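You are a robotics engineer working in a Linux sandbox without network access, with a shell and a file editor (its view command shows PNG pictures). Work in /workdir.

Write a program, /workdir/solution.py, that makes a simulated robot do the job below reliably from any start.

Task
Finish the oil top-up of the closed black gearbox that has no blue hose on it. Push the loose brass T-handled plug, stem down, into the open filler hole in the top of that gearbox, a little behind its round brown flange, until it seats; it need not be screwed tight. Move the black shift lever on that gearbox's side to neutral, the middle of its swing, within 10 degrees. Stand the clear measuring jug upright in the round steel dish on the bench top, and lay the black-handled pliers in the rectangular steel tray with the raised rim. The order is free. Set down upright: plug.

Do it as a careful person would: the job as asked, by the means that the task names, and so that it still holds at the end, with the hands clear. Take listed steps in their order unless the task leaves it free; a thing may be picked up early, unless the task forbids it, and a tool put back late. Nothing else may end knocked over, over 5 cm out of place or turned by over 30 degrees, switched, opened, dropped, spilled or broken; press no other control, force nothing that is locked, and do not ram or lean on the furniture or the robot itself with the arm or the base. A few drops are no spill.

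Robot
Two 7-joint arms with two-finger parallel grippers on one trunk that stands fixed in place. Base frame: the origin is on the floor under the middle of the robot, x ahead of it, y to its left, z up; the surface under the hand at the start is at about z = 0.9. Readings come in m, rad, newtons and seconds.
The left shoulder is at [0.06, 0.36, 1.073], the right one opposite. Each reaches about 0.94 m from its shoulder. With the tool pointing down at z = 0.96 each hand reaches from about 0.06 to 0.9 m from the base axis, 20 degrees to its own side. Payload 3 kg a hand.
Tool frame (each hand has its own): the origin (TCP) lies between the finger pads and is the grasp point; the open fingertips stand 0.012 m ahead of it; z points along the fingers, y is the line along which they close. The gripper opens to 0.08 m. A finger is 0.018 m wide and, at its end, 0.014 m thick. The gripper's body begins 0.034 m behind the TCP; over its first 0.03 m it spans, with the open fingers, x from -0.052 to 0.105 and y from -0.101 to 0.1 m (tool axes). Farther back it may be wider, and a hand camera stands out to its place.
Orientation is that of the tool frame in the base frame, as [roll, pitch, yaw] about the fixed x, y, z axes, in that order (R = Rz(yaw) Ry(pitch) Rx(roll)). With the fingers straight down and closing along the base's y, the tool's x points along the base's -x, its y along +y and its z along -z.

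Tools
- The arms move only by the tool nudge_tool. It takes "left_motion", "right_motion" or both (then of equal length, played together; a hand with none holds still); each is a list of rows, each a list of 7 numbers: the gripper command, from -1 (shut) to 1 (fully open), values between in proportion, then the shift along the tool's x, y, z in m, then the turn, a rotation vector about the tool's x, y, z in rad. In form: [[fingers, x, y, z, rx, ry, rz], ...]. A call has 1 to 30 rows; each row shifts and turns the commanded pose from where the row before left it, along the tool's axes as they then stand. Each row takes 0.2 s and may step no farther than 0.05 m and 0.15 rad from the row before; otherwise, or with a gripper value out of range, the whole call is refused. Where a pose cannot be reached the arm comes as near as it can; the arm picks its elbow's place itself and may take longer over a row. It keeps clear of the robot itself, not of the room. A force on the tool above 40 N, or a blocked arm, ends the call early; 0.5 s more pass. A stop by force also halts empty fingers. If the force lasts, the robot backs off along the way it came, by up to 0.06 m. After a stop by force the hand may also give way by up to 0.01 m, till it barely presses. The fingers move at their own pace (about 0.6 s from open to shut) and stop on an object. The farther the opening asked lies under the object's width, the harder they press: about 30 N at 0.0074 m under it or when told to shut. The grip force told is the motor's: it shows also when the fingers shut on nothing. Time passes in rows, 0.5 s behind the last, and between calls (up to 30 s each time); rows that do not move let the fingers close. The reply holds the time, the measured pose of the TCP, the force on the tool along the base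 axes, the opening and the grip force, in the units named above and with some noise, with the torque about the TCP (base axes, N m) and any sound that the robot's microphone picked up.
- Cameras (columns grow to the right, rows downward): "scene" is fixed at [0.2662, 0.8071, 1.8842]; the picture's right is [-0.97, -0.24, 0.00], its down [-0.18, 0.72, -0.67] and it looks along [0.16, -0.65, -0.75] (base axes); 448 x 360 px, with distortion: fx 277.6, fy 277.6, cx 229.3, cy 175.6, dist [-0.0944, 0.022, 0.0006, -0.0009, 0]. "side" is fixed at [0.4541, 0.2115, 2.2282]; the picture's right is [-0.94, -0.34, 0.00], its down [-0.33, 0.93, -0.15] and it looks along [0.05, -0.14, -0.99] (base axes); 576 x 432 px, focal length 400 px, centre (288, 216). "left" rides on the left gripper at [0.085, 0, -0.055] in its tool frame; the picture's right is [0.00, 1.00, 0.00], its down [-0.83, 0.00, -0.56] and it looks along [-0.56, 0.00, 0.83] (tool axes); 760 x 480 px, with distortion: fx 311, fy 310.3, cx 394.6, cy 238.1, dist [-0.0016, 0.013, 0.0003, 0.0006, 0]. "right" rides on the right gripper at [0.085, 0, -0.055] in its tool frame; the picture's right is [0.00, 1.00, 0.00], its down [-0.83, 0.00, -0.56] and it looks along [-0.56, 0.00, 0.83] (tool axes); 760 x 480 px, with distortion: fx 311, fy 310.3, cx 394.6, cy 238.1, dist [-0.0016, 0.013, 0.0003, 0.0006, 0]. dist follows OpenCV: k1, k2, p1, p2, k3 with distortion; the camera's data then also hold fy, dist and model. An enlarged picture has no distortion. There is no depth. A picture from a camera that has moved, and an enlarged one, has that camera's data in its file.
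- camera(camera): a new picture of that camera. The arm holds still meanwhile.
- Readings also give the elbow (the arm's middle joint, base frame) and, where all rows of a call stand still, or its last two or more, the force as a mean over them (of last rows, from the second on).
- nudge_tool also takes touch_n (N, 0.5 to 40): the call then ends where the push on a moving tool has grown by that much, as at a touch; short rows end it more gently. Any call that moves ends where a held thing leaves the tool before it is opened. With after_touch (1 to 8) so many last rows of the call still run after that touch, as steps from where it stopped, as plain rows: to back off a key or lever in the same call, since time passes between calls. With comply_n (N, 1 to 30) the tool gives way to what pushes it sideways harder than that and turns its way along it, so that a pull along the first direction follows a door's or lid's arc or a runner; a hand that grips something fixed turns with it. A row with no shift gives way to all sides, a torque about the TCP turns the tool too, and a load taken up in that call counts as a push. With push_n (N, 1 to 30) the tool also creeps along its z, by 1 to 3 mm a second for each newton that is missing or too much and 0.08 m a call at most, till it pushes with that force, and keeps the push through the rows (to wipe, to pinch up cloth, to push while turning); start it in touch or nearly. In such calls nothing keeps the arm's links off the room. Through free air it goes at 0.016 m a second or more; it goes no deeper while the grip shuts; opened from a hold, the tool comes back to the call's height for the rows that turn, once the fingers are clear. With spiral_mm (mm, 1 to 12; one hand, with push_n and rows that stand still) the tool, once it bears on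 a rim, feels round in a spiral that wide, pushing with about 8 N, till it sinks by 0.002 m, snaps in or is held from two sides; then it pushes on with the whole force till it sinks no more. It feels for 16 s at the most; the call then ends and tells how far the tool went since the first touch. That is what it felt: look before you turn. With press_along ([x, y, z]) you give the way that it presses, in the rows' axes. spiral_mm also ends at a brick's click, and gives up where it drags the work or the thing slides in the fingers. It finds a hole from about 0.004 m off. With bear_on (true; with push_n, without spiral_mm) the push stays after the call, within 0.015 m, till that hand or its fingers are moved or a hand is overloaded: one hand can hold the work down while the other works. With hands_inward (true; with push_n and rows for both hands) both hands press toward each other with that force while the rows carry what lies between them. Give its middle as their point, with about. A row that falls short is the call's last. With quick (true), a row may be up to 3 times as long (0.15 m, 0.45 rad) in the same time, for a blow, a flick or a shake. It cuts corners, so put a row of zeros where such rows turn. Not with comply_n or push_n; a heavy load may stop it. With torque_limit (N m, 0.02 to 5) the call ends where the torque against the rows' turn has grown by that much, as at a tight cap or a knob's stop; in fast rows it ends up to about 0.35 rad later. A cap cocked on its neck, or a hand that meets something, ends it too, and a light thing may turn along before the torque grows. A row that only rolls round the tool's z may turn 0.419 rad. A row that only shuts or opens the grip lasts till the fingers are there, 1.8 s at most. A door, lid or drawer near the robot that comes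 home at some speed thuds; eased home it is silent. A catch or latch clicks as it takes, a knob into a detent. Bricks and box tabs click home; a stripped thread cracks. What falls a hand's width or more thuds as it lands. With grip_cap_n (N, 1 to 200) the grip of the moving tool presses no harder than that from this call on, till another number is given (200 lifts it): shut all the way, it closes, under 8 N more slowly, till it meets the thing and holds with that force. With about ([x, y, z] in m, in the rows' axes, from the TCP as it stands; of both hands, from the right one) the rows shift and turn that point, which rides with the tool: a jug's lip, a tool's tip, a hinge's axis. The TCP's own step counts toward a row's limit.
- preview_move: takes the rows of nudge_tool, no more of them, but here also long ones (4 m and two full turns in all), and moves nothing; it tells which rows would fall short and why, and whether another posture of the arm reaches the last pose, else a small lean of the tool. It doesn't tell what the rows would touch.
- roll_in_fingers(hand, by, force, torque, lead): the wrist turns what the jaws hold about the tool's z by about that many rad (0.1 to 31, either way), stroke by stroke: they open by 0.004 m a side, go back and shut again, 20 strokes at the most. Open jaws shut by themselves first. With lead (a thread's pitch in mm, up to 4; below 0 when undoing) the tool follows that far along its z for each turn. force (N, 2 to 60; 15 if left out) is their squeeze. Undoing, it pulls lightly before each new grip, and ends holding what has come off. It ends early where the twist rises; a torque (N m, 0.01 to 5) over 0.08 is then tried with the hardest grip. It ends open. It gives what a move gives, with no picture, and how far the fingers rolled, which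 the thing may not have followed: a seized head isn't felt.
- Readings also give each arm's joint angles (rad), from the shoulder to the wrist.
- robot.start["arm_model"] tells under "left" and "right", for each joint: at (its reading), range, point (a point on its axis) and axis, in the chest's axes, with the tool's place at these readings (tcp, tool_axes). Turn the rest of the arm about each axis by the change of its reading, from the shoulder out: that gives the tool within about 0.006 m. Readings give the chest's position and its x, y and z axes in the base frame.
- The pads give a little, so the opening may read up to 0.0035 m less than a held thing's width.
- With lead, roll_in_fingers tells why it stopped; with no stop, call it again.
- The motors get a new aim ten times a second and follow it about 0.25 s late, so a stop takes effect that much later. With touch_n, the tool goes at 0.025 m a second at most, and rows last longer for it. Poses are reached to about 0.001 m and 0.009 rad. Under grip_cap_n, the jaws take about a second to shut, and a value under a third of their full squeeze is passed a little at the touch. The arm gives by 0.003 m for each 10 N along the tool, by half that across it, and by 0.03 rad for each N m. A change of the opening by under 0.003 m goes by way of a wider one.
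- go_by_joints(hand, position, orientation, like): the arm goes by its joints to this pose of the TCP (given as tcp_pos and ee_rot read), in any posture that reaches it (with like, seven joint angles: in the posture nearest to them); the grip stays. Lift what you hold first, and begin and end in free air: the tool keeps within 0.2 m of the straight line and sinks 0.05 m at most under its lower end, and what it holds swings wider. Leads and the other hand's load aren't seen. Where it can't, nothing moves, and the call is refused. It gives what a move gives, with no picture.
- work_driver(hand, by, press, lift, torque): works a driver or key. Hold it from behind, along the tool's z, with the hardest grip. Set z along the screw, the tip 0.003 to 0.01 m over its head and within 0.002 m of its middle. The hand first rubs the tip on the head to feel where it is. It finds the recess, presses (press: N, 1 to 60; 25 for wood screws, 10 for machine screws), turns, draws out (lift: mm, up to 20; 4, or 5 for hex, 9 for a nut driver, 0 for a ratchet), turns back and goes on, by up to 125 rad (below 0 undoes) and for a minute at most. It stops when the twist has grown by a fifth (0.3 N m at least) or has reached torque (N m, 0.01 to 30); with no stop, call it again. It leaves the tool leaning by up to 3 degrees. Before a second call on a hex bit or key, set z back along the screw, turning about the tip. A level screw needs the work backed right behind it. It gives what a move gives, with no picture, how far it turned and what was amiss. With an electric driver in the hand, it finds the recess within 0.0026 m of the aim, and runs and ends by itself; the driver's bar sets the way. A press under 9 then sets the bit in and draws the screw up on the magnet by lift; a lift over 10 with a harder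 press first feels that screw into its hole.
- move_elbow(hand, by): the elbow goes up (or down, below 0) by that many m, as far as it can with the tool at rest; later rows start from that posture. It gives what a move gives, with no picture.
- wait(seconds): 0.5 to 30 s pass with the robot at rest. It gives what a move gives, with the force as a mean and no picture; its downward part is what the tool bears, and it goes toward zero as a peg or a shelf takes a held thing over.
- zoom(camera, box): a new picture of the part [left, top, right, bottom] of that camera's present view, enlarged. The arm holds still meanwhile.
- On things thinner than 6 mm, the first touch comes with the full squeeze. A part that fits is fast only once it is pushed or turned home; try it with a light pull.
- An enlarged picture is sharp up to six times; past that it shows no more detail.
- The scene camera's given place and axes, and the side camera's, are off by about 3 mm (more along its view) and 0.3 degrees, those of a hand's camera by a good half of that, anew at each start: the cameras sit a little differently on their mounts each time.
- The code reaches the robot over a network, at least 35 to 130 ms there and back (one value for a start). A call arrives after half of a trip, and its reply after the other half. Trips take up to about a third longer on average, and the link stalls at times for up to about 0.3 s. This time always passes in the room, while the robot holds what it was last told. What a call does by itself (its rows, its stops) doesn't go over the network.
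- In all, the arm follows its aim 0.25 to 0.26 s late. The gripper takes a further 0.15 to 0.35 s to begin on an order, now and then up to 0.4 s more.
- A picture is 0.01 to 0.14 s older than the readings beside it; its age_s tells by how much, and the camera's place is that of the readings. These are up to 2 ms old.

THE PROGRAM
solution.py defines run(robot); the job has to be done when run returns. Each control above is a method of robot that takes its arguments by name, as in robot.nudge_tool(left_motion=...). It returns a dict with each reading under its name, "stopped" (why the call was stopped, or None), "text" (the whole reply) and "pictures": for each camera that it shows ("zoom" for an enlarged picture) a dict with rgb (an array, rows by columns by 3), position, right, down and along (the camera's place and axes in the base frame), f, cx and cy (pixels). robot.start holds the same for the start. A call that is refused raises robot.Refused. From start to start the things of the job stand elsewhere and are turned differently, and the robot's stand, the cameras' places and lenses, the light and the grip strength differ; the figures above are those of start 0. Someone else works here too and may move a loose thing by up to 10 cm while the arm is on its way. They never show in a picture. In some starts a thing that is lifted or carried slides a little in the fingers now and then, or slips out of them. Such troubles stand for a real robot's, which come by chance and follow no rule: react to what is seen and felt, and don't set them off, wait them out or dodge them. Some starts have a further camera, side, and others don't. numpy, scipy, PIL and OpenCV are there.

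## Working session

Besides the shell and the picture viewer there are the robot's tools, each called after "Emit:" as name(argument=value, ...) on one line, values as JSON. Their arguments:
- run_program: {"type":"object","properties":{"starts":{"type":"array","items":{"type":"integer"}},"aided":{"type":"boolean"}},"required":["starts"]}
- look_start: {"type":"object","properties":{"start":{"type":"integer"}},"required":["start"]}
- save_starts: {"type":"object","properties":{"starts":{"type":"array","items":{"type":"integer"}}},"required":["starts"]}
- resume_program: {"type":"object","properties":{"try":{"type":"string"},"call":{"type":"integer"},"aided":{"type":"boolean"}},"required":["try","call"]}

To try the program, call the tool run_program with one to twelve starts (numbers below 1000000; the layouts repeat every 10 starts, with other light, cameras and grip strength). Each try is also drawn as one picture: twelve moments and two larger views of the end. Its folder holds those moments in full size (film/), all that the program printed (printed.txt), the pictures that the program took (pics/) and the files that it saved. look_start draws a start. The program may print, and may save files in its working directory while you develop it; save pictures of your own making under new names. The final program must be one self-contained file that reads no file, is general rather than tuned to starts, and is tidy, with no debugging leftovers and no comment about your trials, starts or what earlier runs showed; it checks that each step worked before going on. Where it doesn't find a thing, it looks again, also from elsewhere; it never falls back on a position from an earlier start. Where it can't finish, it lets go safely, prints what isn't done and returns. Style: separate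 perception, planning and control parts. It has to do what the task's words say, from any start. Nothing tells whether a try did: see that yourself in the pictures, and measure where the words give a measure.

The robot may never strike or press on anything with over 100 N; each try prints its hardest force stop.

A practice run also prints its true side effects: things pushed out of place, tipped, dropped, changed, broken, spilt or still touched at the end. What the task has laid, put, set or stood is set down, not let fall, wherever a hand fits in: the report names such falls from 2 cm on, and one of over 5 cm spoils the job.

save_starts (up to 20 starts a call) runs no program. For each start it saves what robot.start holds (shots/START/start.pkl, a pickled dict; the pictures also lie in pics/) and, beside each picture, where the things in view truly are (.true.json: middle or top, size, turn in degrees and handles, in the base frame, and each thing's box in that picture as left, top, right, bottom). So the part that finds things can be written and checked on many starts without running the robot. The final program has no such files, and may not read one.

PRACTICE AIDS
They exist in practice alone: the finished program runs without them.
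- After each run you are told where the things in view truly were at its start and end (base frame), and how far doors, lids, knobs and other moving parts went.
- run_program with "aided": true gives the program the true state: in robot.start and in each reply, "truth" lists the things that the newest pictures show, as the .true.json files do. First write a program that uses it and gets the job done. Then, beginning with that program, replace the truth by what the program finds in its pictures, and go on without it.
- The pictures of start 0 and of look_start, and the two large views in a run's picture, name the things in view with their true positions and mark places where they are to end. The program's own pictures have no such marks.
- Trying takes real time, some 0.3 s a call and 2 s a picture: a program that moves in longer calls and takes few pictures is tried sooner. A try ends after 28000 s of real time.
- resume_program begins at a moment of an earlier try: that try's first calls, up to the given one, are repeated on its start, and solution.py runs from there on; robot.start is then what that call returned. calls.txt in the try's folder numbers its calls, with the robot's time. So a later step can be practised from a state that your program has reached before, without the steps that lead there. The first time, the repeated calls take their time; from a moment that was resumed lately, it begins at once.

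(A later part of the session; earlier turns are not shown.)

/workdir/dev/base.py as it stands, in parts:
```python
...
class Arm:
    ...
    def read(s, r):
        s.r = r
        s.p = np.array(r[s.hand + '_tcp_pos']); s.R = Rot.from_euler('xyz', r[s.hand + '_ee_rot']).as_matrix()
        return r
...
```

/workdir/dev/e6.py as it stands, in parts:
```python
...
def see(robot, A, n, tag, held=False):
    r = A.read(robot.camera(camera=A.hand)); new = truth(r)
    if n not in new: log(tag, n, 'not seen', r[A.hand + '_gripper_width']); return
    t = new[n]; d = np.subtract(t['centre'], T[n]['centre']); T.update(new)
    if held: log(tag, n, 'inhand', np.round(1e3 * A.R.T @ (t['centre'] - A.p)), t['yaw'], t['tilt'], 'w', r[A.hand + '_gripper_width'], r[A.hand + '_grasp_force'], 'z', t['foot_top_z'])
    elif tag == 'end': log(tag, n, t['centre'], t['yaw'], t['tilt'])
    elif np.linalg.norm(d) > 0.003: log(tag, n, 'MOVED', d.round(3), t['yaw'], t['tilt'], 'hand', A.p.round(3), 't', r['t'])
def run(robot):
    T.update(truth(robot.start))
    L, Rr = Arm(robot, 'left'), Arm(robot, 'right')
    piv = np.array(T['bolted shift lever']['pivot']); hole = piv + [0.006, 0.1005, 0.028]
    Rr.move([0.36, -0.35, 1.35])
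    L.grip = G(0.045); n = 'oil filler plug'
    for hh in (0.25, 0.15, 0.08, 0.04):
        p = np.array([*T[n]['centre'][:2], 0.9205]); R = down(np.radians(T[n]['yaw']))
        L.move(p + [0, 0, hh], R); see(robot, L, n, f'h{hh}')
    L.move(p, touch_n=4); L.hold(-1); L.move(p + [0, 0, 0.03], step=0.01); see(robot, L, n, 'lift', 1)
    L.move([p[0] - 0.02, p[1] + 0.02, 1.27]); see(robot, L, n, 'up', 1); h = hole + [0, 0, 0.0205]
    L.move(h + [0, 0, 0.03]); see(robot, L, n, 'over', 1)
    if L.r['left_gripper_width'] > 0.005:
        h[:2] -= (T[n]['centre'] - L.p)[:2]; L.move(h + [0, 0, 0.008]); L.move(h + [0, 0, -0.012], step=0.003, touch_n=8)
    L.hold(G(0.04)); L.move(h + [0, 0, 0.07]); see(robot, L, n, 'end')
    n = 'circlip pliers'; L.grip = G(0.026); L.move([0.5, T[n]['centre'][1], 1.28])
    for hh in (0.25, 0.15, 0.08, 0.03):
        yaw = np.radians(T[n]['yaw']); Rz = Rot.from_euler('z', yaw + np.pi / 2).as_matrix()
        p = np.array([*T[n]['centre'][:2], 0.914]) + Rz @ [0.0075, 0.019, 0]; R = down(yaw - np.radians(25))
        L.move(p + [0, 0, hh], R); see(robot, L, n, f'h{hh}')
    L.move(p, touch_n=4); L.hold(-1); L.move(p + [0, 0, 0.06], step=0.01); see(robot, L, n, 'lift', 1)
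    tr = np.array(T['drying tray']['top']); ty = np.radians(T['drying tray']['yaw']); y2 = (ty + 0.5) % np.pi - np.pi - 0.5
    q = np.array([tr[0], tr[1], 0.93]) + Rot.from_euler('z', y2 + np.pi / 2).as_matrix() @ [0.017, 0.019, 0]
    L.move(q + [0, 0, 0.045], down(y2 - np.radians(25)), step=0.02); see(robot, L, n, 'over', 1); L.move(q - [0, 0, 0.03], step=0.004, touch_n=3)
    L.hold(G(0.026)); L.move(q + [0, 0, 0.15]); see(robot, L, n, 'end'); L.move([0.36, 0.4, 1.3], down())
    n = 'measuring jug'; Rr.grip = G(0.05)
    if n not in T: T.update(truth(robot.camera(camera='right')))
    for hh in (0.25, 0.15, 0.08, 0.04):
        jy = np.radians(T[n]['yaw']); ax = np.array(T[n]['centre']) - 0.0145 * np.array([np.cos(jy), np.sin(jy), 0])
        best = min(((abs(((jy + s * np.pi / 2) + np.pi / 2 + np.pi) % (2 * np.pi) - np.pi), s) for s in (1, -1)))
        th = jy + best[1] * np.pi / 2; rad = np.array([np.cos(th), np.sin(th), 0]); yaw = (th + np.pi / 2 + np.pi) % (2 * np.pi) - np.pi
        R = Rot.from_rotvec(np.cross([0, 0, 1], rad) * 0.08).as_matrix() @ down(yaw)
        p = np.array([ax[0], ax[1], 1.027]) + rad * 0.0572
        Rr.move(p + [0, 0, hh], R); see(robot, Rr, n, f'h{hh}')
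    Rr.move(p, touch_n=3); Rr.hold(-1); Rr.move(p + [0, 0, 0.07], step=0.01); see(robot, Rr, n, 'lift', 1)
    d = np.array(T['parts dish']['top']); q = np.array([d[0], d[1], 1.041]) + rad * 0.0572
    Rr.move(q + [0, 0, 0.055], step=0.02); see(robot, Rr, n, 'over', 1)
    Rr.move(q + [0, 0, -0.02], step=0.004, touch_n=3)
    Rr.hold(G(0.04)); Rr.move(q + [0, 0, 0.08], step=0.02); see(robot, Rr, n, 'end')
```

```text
truly, parts that move: bolted shift lever turns from -32 (shut) to 32 (open) degrees: 31.9 at the start, 31.9 to 31.9 on the way, 31.9 at the end; bolted output coupling turns from 0 (shut) to 360 (open) degrees: 0 at the start, 0 to 0 on the way, 0 at the end; bolt shank slides from 0 (shut) to 63 (open) mm: 0 at the start, 0 to 0 on the way, 0 at the end; inner mounting bolt turns from 0 (shut) to 14283 (open) degrees: 0 at the start, 0 to 0 on the way, 0 at the end; bolt shank slides from 0 (shut) to 42 (open) mm: 0 at the start, 0 to 0 on the way, 0 at the end; outer mounting bolt turns from 0 (shut) to 9474 (open) degrees: 0 at the start, 0 to 0 on the way, 0 at the end; pliers handle turns from 0 (shut) to 14 (open) degrees: -0 at the start, -0 to -0 on the way, -0 at the end
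Traceback (most recent call last):
  File "solution.py", line 97, in run
    L.move(p + [0, 0, hh], R); see(robot, L, n, f'h{hh}')
                               ~~~^^^^^^^^^^^^^^^^^^^^^^^
  File "solution.py", line 83, in see
    r = A.read(robot.camera(camera=A.hand)); new = truth(r)
  File "solution.py", line 19, in read
    s.p = np.array(r[s.hand + '_tcp_pos']); s.R = Rot.from_euler('xyz', r[s.hand + '_ee_rot']).as_matrix()
                   ~^^^^^^^^^^^^^^^^^^^^^
KeyError: 'left_tcp_pos'

start 8: the program crashed; ended at 6 s after 3 calls; force stops 0; side effects: none; picture: runs/007_start8/film.png
truly, at the start (base frame, m): oil filler plug middle [0.39, 0.2, 0.918], turned -90.0 degrees; bolted gearbox middle [0.636, 0.08, 1.065], turned 90.0 degrees; bolted shift lever middle [0.565, -0.017, 1.171], turned to 31.9 degrees (shut -32.0, open 32.0); measuring jug middle [0.318, -0.184, 0.972], turned 169.0 degrees; parts dish top [0.622, -0.226, 0.914], turned 16.0 degrees; circlip pliers middle [0.521, 0.419, 0.905], turned -90.0 degrees; drying tray top [0.318, 0.469, 0.901], turned 172.0 degrees; bolt shank middle [0.65, 0.257, 1.149], slid to 0.0 (shut 0.0, open 0.042); outer mounting bolt middle [0.65, 0.283, 1.149], turned to 0.0 degrees (shut 0.0, open 9474.0); bolted output coupling middle [0.47, 0.06, 1.112], turned to 0.0 degrees (shut 0.0, open 360.0); clutch spring middle [0.812, 0.347, 1.189], turned -82.0 degrees; clutch spring middle [0.815, 0.325, 1.165], turned -82.0 degrees; clutch spring middle [0.799, 0.437, 1.195], turned -82.0 degrees; clutch spring middle [0.817, 0.315, 1.142], turned -82.0 degrees; clutch spring middle [0.796, 0.463, 1.174], turned -82.0 degrees; clutch spring middle [0.794, 0.476, 1.15], turned -82.0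 degrees
truly, at the end (base frame, m): oil filler plug middle [0.39, 0.2, 0.918], turned -90.0 degrees; bolted gearbox middle [0.636, 0.08, 1.065], turned 90.0 degrees; bolted shift lever middle [0.565, -0.017, 1.171], turned to 31.9 degrees (shut -32.0, open 32.0); measuring jug middle [0.318, -0.184, 0.972], turned 169.0 degrees; parts dish top [0.622, -0.226, 0.914], turned 16.0 degrees; circlip pliers middle [0.521, 0.419, 0.905], turned -90.0 degrees; drying tray top [0.318, 0.469, 0.901], turned 172.0 degrees; bolted output coupling middle [0.47, 0.06, 1.112], turned to 0.0 degrees (shut 0.0, open 360.0); bolt shank middle [0.65, 0.257, 1.149], slid to 0.0 (shut 0.0, open 0.042); cap nut middle [0.593, 0.298, 0.904], turned -90.0 degrees; washer middle [0.59, 0.312, 0.901], turned -90.0 degrees; nut middle [0.606, 0.309, 0.903], turned -80.0 degrees; neutral switch middle [0.589, 0.354, 0.91], turned -135.0 degrees; pliers handle middle [0.491, 0.438, 0.906], turned to -0.0 degrees (shut 0.0, open 14.0); bolt shank middle [0.65, -0.07, 1.148], slid to 0.0 (shut 0.0, open 0.063); shift arm middle [0.63, 0.321, 0.908], turned -109.0 degrees
truly, parts that move: bolted shift lever turns from -32 (shut) to 32 (open) degrees: 31.9 at the start, 31.9 to 31.9 on the way, 31.9 at the end; bolt shank slides from 0 (shut) to 42 (open) mm: 0 at the start, 0 to 0 on the way, 0 at the end; outer mounting bolt turns from 0 (shut) to 9474 (open) degrees: 0 at the start, 0 to 0 on the way, 0 at the end; bolted output coupling turns from 0 (shut) to 360 (open) degrees: 0 at the start, 0 to 0 on the way, 0 at the end; inner mounting bolt turns from 0 (shut) to 14283 (open) degrees: 0 at the start, 0 to 0 on the way, 0 at the end; pliers handle turns from 0 (shut) to 14 (open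) degrees: -0 at the start, -0 to -0 on the way, -0 at the end; bolt shank slides from 0 (shut) to 63 (open) mm: 0 at the start, 0 to 0 on the way, 0 at the end
Traceback (most recent call last):
  File "solution.py", line 97, in run
    L.move(p + [0, 0, hh], R); see(robot, L, n, f'h{hh}')
                               ~~~^^^^^^^^^^^^^^^^^^^^^^^
  File "solution.py", line 83, in see
    r = A.read(robot.camera(camera=A.hand)); new = truth(r)
  File "solution.py", line 19, in read
    s.p = np.array(r[s.hand + '_tcp_pos']); s.R = Rot.from_euler('xyz', r[s.hand + '_ee_rot']).as_matrix()
                   ~^^^^^^^^^^^^^^^^^^^^^
KeyError: 'left_tcp_pos'

start 9: the program crashed; ended at 6 s after 3 calls; force stops 0; side effects: none; picture: runs/007_start9/film.png
truly, at the start (base frame, m): oil filler plug middle [0.44, 0.2, 0.918], turned -90.0 degrees; bolted gearbox middle [0.686, 0.08, 1.065], turned 90.0 degrees; bolted shift lever middle [0.615, -0.018, 1.171], turned to 31.9 degrees (shut -32.0, open 32.0); measuring jug middle [0.386, -0.092, 0.972], turned 137.0 degrees; parts dish top [0.6, -0.23, 0.914], turned -80.0 degrees; circlip pliers middle [0.572, 0.419, 0.905], turned -90.0 degrees; drying tray top [0.38, 0.454, 0.901], turned 28.0 degrees; bolted output coupling middle [0.52, 0.06, 1.112], turned to 0.0 degrees (shut 0.0, open 360.0)
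truly, at the end (base frame, m): oil filler plug middle [0.44, 0.2, 0.918], turned -90.0 degrees; bolted gearbox middle [0.686, 0.08, 1.065], turned 90.0 degrees; bolted shift lever middle [0.615, -0.018, 1.171], turned to 31.9 degrees (shut -32.0, open 32.0); measuring jug middle [0.386, -0.092, 0.972], turned 137.0 degrees; parts dish top [0.6, -0.23, 0.914], turned -80.0 degrees; circlip pliers middle [0.572, 0.419, 0.905], turned -90.0 degrees; drying tray top [0.38, 0.454, 0.901], turned 28.0 degrees; bolted output coupling middle [0.52, 0.06, 1.112], turned to 0.0 degrees (shut 0.0, open 360.0); bolt shank middle [0.7, 0.256, 1.149], slid to 0.0 (shut 0.0, open 0.042); outer mounting bolt middle [0.7, 0.283, 1.149], turned to 0.0 degrees (shut 0.0, open 9474.0); cap nut middle [0.643, 0.298, 0.904], turned -90.0 degrees; breather middle [0.642, 0.333, 0.907], turned 37.0 degrees; neutral switch middle [0.639, 0.353, 0.91], turned -135.0 degrees; pliers handle middle [0.542, 0.437, 0.906], turned to -0.0 degrees (shut 0.0, open 14.0); drying tray middle [0.38, 0.454, 0.909], turned 28.0 degrees; bolt shank middle [0.7, -0.07, 1.148], slid to 0.0 (shut 0.0, open 0.063)
truly, parts that move: bolted shift lever turns from -32 (shut) to 32 (open) degrees: 31.9 at the start, 31.9 to 31.9 on the way, 31.9 at the end; bolted output coupling turns from 0 (shut) to 360 (open) degrees: 0 at the start, 0 to 0 on the way, 0 at the end; bolt shank slides from 0 (shut) to 42 (open) mm: 0 at the start, 0 to 0 on the way, 0 at the end; outer mounting bolt turns from 0 (shut) to 9474 (open) degrees: 0 at the start, 0 to 0 on the way, 0 at the end; pliers handle turns from 0 (shut) to 14 (open) degrees: -0 at the start, -0 to -0 on the way, -0 at the end; bolt shank slides from 0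 (shut) to 63 (open) mm: 0 at the start, 0 to 0 on the way, 0 at the end
Traceback (most recent call last):
  File "solution.py", line 97, in run
    L.move(p + [0, 0, hh], R); see(robot, L, n, f'h{hh}')
                               ~~~^^^^^^^^^^^^^^^^^^^^^^^
  File "solution.py", line 83, in see
    r = A.read(robot.camera(camera=A.hand)); new = truth(r)
  File "solution.py", line 19, in read
    s.p = np.array(r[s.hand + '_tcp_pos']); s.R = Rot.from_euler('xyz', r[s.hand + '_ee_rot']).as_matrix()
                   ~^^^^^^^^^^^^^^^^^^^^^
KeyError: 'left_tcp_pos'

start 10: the program crashed; ended at 5 s after 3 calls; force stops 0; side effects: none; picture: runs/007_start10/film.png
truly, at the start (base frame, m): oil filler plug middle [0.44, 0.15, 0.918], turned -90.0 degrees; bolted gearbox middle [0.686, 0.03, 1.065], turned 90.0 degrees; bolted shift lever middle [0.615, -0.068, 1.171], turned to 31.9 degrees (shut -32.0, open 32.0); measuring jug middle [0.402, -0.18, 0.972], turned -129.0 degrees; parts dish top [0.611, -0.368, 0.914], turned -177.0 degrees; circlip pliers middle [0.572, 0.369, 0.905], turned -90.0 degrees; drying tray top [0.4, 0.416, 0.901], turned 94.0 degrees; bolted output coupling middle [0.52, 0.01, 1.112], turned to 0.0 degrees (shut 0.0, open 360.0); inner mounting bolt middle [0.7, -0.157, 1.148], turned to 0.0 degrees (shut 0.0, open 14283.0); bolt shank middle [0.7, -0.12, 1.148], slid to 0.0 (shut 0.0, open 0.063); outer mounting bolt middle [0.7, 0.233, 1.149], turned to 0.0 degrees (shut 0.0, open 9474.0); bolt shank middle [0.7, 0.206, 1.149], slid to 0.0 (shut 0.0, open 0.042)
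truly, at the end (base frame, m): oil filler plug middle [0.44, 0.15, 0.918], turned -90.0 degrees; bolted gearbox middle [0.686, 0.03, 1.065], turned 90.0 degrees; bolted shift lever middle [0.615, -0.068, 1.171], turned to 31.9 degrees (shut -32.0, open 32.0); measuring jug middle [0.402, -0.18, 0.972], turned -129.0 degrees; parts dish top [0.611, -0.368, 0.914], turned -177.0 degrees; circlip pliers middle [0.572, 0.369, 0.905], turned -90.0 degrees; drying tray top [0.4, 0.416, 0.901], turned 94.0 degrees; bolted output coupling middle [0.52, 0.01, 1.112], turned to 0.0 degrees (shut 0.0, open 360.0); bolt shank middle [0.7, 0.206, 1.149], slid to 0.0 (shut 0.0, open 0.042); outer mounting bolt middle [0.7, 0.233, 1.149], turned to 0.0 degrees (shut 0.0, open 9474.0); cap nut middle [0.643, 0.248, 0.904], turned -90.0 degrees; breather middle [0.642, 0.283, 0.907], turned 37.0 degrees; neutral switch middle [0.639, 0.303, 0.91], turned -135.0 degrees; pliers handle middle [0.542, 0.387, 0.906], turned to -0.0 degrees (shut 0.0, open 14.0); bolt shank middle [0.7, -0.12, 1.148], slid to 0.0 (shut 0.0, open 0.063); drying tray middle [0.4, 0.416, 0.909], turned 94.0 degrees
truly, parts that move: bolted shift lever turns from -32 (shut) to 32 (open) degrees: 31.9 at the start, 31.9 to 31.9 on the way, 31.9 at the end; bolted output coupling turns from 0 (shut) to 360 (open) degrees: 0 at the start, 0 to 0 on the way, 0 at the end; inner mounting bolt turns from 0 (shut) to 14283 (open) degrees: 0 at the start, 0 to 0 on the way, 0 at the end; bolt shank slides from 0 (shut) to 63 (open) mm: 0 at the start, 0 to 0 on the way, 0 at the end; outer mounting bolt turns from 0 (shut) to 9474 (open) degrees: 0 at the start, 0 to 0 on the way, 0 at the end; bolt shank slides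 from 0 (shut) to 42 (open) mm: 0 at the start, 0 to 0 on the way, 0 at the end; pliers handle turns from 0 (shut) to 14 (open) degrees: -0 at the start, -0 to -0 on the way, -0 at the end
Traceback (most recent call last):
  File "solution.py", line 97, in run
    L.move(p + [0, 0, hh], R); see(robot, L, n, f'h{hh}')
                               ~~~^^^^^^^^^^^^^^^^^^^^^^^
  File "solution.py", line 83, in see
    r = A.read(robot.camera(camera=A.hand)); new = truth(r)
  File "solution.py", line 19, in read
    s.p = np.array(r[s.hand + '_tcp_pos']); s.R = Rot.from_euler('xyz', r[s.hand + '_ee_rot']).as_matrix()
                   ~^^^^^^^^^^^^^^^^^^^^^
KeyError: 'left_tcp_pos'

start 11: the program crashed; ended at 5 s after 3 calls; force stops 0; side effects: none; picture: runs/007_start11/film.png
truly, at the start (base frame, m): oil filler plug middle [0.39, 0.1, 0.918], turned -90.0 degrees; bolted gearbox middle [0.636, -0.02, 1.065], turned 90.0 degrees; bolted shift lever middle [0.565, -0.117, 1.171], turned to 31.9 degrees (shut -32.0, open 32.0); measuring jug middle [0.27, -0.122, 0.972], turned -90.0 degrees; parts dish top [0.62, -0.314, 0.914], turned -57.0 degrees; circlip pliers middle [0.521, 0.319, 0.905], turned -90.0 degrees; drying tray top [0.336, 0.28, 0.901], turned 15.0 degrees; inner mounting bolt middle [0.65, -0.207, 1.148], turned to 0.0 degrees (shut 0.0, open 14283.0); bolt shank middle [0.65, -0.17, 1.148], slid to 0.0 (shut 0.0, open 0.063); bolted output coupling middle [0.47, -0.04, 1.112], turned to 0.0 degrees (shut 0.0, open 360.0)
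truly, at the end (base frame, m): oil filler plug middle [0.39, 0.1, 0.918], turned -90.0 degrees; bolted gearbox middle [0.636, -0.02, 1.065], turned 90.0 degrees; bolted shift lever middle [0.565, -0.117, 1.171], turned to 31.9 degrees (shut -32.0, open 32.0); measuring jug middle [0.27, -0.122, 0.972], turned -90.0 degrees; parts dish top [0.62, -0.314, 0.914], turned -57.0 degrees; circlip pliers middle [0.521, 0.319, 0.905], turned -90.0 degrees; drying tray top [0.336, 0.28, 0.901], turned 15.0 degrees; bolted output coupling middle [0.47, -0.04, 1.112], turned to 0.0 degrees (shut 0.0, open 360.0); bolt shank middle [0.65, 0.157, 1.149], slid to 0.0 (shut 0.0, open 0.042); outer mounting bolt middle [0.65, 0.183, 1.149], turned to 0.0 degrees (shut 0.0, open 9474.0); drying tray middle [0.336, 0.28, 0.909], turned 15.0 degrees; cap nut middle [0.593, 0.198, 0.904], turned -90.0 degrees; washer middle [0.59, 0.212, 0.901], turned -90.0 degrees; breather middle [0.592, 0.233, 0.907], turned 37.0 degrees; nut middle [0.606, 0.209, 0.903], turned -80.0 degrees; neutral switch middle [0.589, 0.254, 0.91], turned -135.0 degrees
truly, parts that move: bolted shift lever turns from -32 (shut) to 32 (open) degrees: 31.9 at the start, 31.9 to 31.9 on the way, 31.9 at the end; inner mounting bolt turns from 0 (shut) to 14283 (open) degrees: 0 at the start, 0 to 0 on the way, 0 at the end; bolt shank slides from 0 (shut) to 63 (open) mm: 0 at the start, 0 to 0 on the way, 0 at the end; bolted output coupling turns from 0 (shut) to 360 (open) degrees: 0 at the start, 0 to 0 on the way, 0 at the end; bolt shank slides from 0 (shut) to 42 (open) mm: 0 at the start, 0 to 0 on the way, 0 at the end; outer mounting bolt turns from 0 (shut) to 9474 (open) degrees: 0 at the start,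 0 to 0 on the way, 0 at the end
Traceback (most recent call last):
  File "solution.py", line 97, in run
    L.move(p + [0, 0, hh], R); see(robot, L, n, f'h{hh}')
                               ~~~^^^^^^^^^^^^^^^^^^^^^^^
  File "solution.py", line 83, in see
    r = A.read(robot.camera(camera=A.hand)); new = truth(r)
  File "solution.py", line 19, in read
    s.p = np.array(r[s.hand + '_tcp_pos']); s.R = Rot.from_euler('xyz', r[s.hand + '_ee_rot']).as_matrix()
                   ~^^^^^^^^^^^^^^^^^^^^^
KeyError: 'left_tcp_pos'

start 12: the program crashed; ended at 5 s after 3 calls; force stops 0; side effects: none; picture: runs/007_start12/film.png
truly, at the start (base frame, m): oil filler plug middle [0.44, 0.2, 0.918], turned -90.0 degrees; bolted gearbox middle [0.686, 0.08, 1.065], turned 90.0 degrees; bolted shift lever middle [0.615, -0.018, 1.171], turned to 31.9 degrees (shut -32.0, open 32.0); measuring jug middle [0.35, -0.194, 0.972], turned -8.0 degrees; parts dish top [0.672, -0.245, 0.914], turned 101.0 degrees; circlip pliers middle [0.572, 0.419, 0.905], turned -90.0 degrees; drying tray top [0.373, 0.48, 0.901], turned -7.0 degrees; bolted output coupling middle [0.52, 0.06, 1.112], turned to 0.0 degrees (shut 0.0, open 360.0); inner mounting bolt middle [0.7, -0.107, 1.148], turned to 0.0 degrees (shut 0.0, open 14283.0); bolt shank middle [0.7, -0.07, 1.148], slid to 0.0 (shut 0.0, open 0.063)
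truly, at the end (base frame, m): oil filler plug middle [0.44, 0.2, 0.918], turned -90.0 degrees; bolted gearbox middle [0.686, 0.08, 1.065], turned 90.0 degrees; bolted shift lever middle [0.615, -0.018, 1.171], turned to 31.9 degrees (shut -32.0, open 32.0); measuring jug middle [0.35, -0.194, 0.972], turned -8.0 degrees; parts dish top [0.672, -0.245, 0.914], turned 101.0 degrees; circlip pliers middle [0.572, 0.419, 0.905], turned -90.0 degrees; drying tray top [0.373, 0.48, 0.901], turned -7.0 degrees; bolted output coupling middle [0.52, 0.06, 1.112], turned to 0.0 degrees (shut 0.0, open 360.0); bolt shank middle [0.7, 0.256, 1.149], slid to 0.0 (shut 0.0, open 0.042); outer mounting bolt middle [0.7, 0.283, 1.149], turned to 0.0 degrees (shut 0.0, open 9474.0); cap nut middle [0.643, 0.298, 0.904], turned -90.0 degrees; breather middle [0.642, 0.333, 0.907], turned 37.0 degrees; nut middle [0.656, 0.309, 0.903], turned -80.0 degrees; neutral switch middle [0.639, 0.353, 0.91], turned -135.0 degrees; pliers handle middle [0.542, 0.437, 0.906], turned to -0.0 degrees (shut 0.0, open 14.0); bolt shank middle [0.7, -0.07, 1.148], slid to 0.0 (shut 0.0, open 0.063)
truly, parts that move: bolted shift lever turns from -32 (shut) to 32 (open) degrees: 31.9 at the start, 31.9 to 31.9 on the way, 31.9 at the end; bolted output coupling turns from 0 (shut) to 360 (open) degrees: 0 at the start, 0 to 0 on the way, 0 at the end; inner mounting bolt turns from 0 (shut) to 14283 (open) degrees: 0 at the start, 0 to 0 on the way, 0 at the end; bolt shank slides from 0 (shut) to 63 (open) mm: 0 at the start, 0 to 0 on the way, 0 at the end; bolt shank slides from 0 (shut) to 42 (open) mm: 0 at the start, 0 to 0 on the way, 0 at the end; outer mounting bolt turns from 0 (shut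) to 9474 (open) degrees: 0 at the start, 0 to 0 on the way, 0 at the end; pliers handle turns from 0 (shut) to 14 (open) degrees: -0 at the start, -0 to -0 on the way, -0 at the end
Traceback (most recent call last):
  File "solution.py", line 97, in run
    L.move(p + [0, 0, hh], R); see(robot, L, n, f'h{hh}')
                               ~~~^^^^^^^^^^^^^^^^^^^^^^^
  File "solution.py", line 83, in see
    r = A.read(robot.camera(camera=A.hand)); new = truth(r)
  File "solution.py", line 19, in read
    s.p = np.array(r[s.hand + '_tcp_pos']); s.R = Rot.from_euler('xyz', r[s.hand + '_ee_rot']).as_matrix()
                   ~^^^^^^^^^^^^^^^^^^^^^
KeyError: 'left_tcp_pos'
```

```bash
cd /workdir; rm -rf runs/007_*; sed -i "s/    r = A.read(robot.camera(camera=A.hand)); new = truth(r)/    r = A.r; new = truth(robot.camera(camera=A.hand))/" dev/e6.py; cat dev/base.py dev/e6.py > solution.py
```

```text
(no output)
```

Emit:
run_program(starts=[1], aided=true)

```text
start 1: the program ran to its end; ended at 76 s after 60 calls; force stops 0; side effects: none; picture: runs/008_start1/film.png
truly, at the start (base frame, m): oil filler plug middle [0.39, 0.1, 0.918], turned -90.0 degrees; bolted gearbox middle [0.636, -0.02, 1.065], turned 90.0 degrees; bolted shift lever middle [0.565, -0.118, 1.171], turned to 31.9 degrees (shut -32.0, open 32.0); measuring jug middle [0.27, -0.122, 0.972], turned -90.0 degrees; parts dish top [0.62, -0.314, 0.914], turned -57.0 degrees; circlip pliers middle [0.522, 0.319, 0.905], turned -90.0 degrees; drying tray top [0.336, 0.28, 0.901], turned 15.0 degrees; outer mounting bolt middle [0.65, 0.183, 1.149], turned to 0.0 degrees (shut 0.0, open 9474.0); bolt shank middle [0.65, 0.157, 1.149], slid to 0.0 (shut 0.0, open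 0.042); bolted output coupling middle [0.47, -0.04, 1.112], turned to 0.0 degrees (shut 0.0, open 360.0); clutch spring middle [0.812, 0.247, 1.189], turned -82.0 degrees; clutch spring middle [0.8, 0.337, 1.195], turned -82.0 degrees; clutch spring middle [0.815, 0.225, 1.165], turned -82.0 degrees; clutch spring middle [0.796, 0.363, 1.174], turned -82.0 degrees
truly, at the end (base frame, m): oil filler plug middle [0.567, -0.004, 1.208], turned -90.0 degrees; bolted gearbox middle [0.636, -0.02, 1.065], turned 90.0 degrees; bolted shift lever middle [0.565, -0.118, 1.171], turned to 31.9 degrees (shut -32.0, open 32.0); measuring jug middle [0.614, -0.331, 0.986], turned -114.0 degrees; parts dish top [0.62, -0.314, 0.914], turned -57.0 degrees; circlip pliers middle [0.337, 0.272, 0.909], turned -165.0 degrees; drying tray top [0.336, 0.28, 0.901], turned 15.0 degrees; inner mounting bolt middle [0.65, -0.207, 1.148], turned to 0.0 degrees (shut 0.0, open 14283.0); bolt shank middle [0.65, -0.17, 1.148], slid to 0.0 (shut 0.0, open 0.063); steel parts dish middle [0.62, -0.314, 0.921], turned -57.0 degrees; bolted input shaft middle [0.796, -0.04, 1.112], turned to 0.0 degrees (shut 0.0, open 360.0); pliers handle middle [0.348, 0.306, 0.91], turned to -0.0 degrees (shut 0.0, open 14.0); drying tray middle [0.336, 0.28, 0.909], turned 15.0 degrees; outer mounting bolt middle [0.65, 0.183, 1.149], turned to 0.0 degrees (shut 0.0, open 9474.0); bolted output coupling middle [0.47, -0.04, 1.112], turned to 0.0 degrees (shut 0.0, open 360.0); bolt shank middle [0.65, 0.157, 1.149], slid to 0.0 (shut 0.0, open 0.042)
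truly, parts that move: bolted shift lever turns from -32 (shut) to 32 (open) degrees: 31.9 at the start, 31.9 to 31.9 on the way, 31.9 at the end; outer mounting bolt turns from 0 (shut) to 9474 (open) degrees: 0 at the start, 0 to 0 on the way, 0 at the end; bolt shank slides from 0 (shut) to 42 (open) mm: 0 at the start, 0 to 0 on the way, 0 at the end; bolted output coupling turns from 0 (shut) to 360 (open) degrees: 0 at the start, 0 to 0 on the way, 0 at the end; inner mounting bolt turns from 0 (shut) to 14283 (open) degrees: 0 at the start, 0 to 0 on the way, 0 at the end; bolt shank slides from 0 (shut) to 63 (open) mm: 0 at the start, 0 to 0 on the way, 0 at the end; pliers handle turns from 0 (shut) to 14 (open) degrees: -0 at the start, -0 to -0 on the way, -0 at the end; bolted input shaft turns from 0 (shut) to 360 (open) degrees: 0 at the start, 0 to 0 on the way, 0 at the end
```

```bash
cd /workdir; cat runs/008*/log.txt
```

```text
lift oil filler plug inhand [-1. -1.  1.] -90.0 0 w 0.0225 41.8 z [0.93, 0.967]
up oil filler plug inhand [-1. -1.  3.] -90.0 0 w 0.0222 41.2 z [1.247, 1.284]
over oil filler plug inhand [-1.  0.  7.] -90.0 0 w 0.0222 42.2 z [1.219, 1.257]
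end oil filler plug [0.567, -0.004, 1.208] -90.0 0
lift circlip pliers inhand [-22.   2.   9.] -91.0 0 w 0.0094 42.6 z [0.958, 0.972]
over circlip pliers inhand [-22.   1.   9.] -166.0 0 w 0.0094 42.4 z [0.96, 0.974]
end circlip pliers [0.337, 0.272, 0.909] -165.0 0
h0.08 measuring jug MOVED [ 0.013 -0.049  0.   ] -91.0 0 hand [ 0.213 -0.108  1.107] t 53.0
h0.04 measuring jug MOVED [ 0.006 -0.023  0.   ] -91.0 0 hand [ 0.34  -0.158  1.067] t 59.0
lift measuring jug inhand [14. 58. 59.] -114.0 1 w 0.0045 41.8 z [0.969, 1.118]
over measuring jug inhand [14. 58. 59.] -114.0 1 w 0.0045 41.4 z [0.968, 1.118]
end measuring jug [0.614, -0.331, 0.986] -114.0 0
```

```bash
cd /workdir; sed -i "s/0.9205\]/0.9305]/; s/hole + \[0, 0, 0.0205\]/hole + [0, 0, 0.0305]/; s/for hh in (0.25, 0.15, 0.08, 0.04):/for hh in (0.12, 0.06, 0.04):/; s/for hh in (0.25, 0.15, 0.08, 0.03):/for hh in (0.12, 0.06, 0.03):/; s/> 0.005:/> 0.003:/" dev/e6.py
python3 - <<'E'
s=open('/workdir/dev/e6.py').read()
s=s.replace("""        best = min(""","""        if hh == 0.12: best = min(""")
s=s.replace("for hh in (0.12, 0.06, 0.04):","for hh in (0.12, 0.06, 0.06, 0.04):").replace("for hh in (0.12, 0.06, 0.03):","for hh in (0.12, 0.06, 0.06, 0.03):")
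s=s.replace("see(robot, L, n, f'h{hh}')","see(robot, L, n, f'h{hh}'); robot.wait(seconds=1)").replace("see(robot, Rr, n, f'h{hh}')","see(robot, Rr, n, f'h{hh}'); robot.wait(seconds=1)")
open('/workdir/dev/e6.py','w').write(s)
E
cat dev/base.py dev/e6.py > solution.py; python3 -m py_compile solution.py
```

```text
(no output)
```

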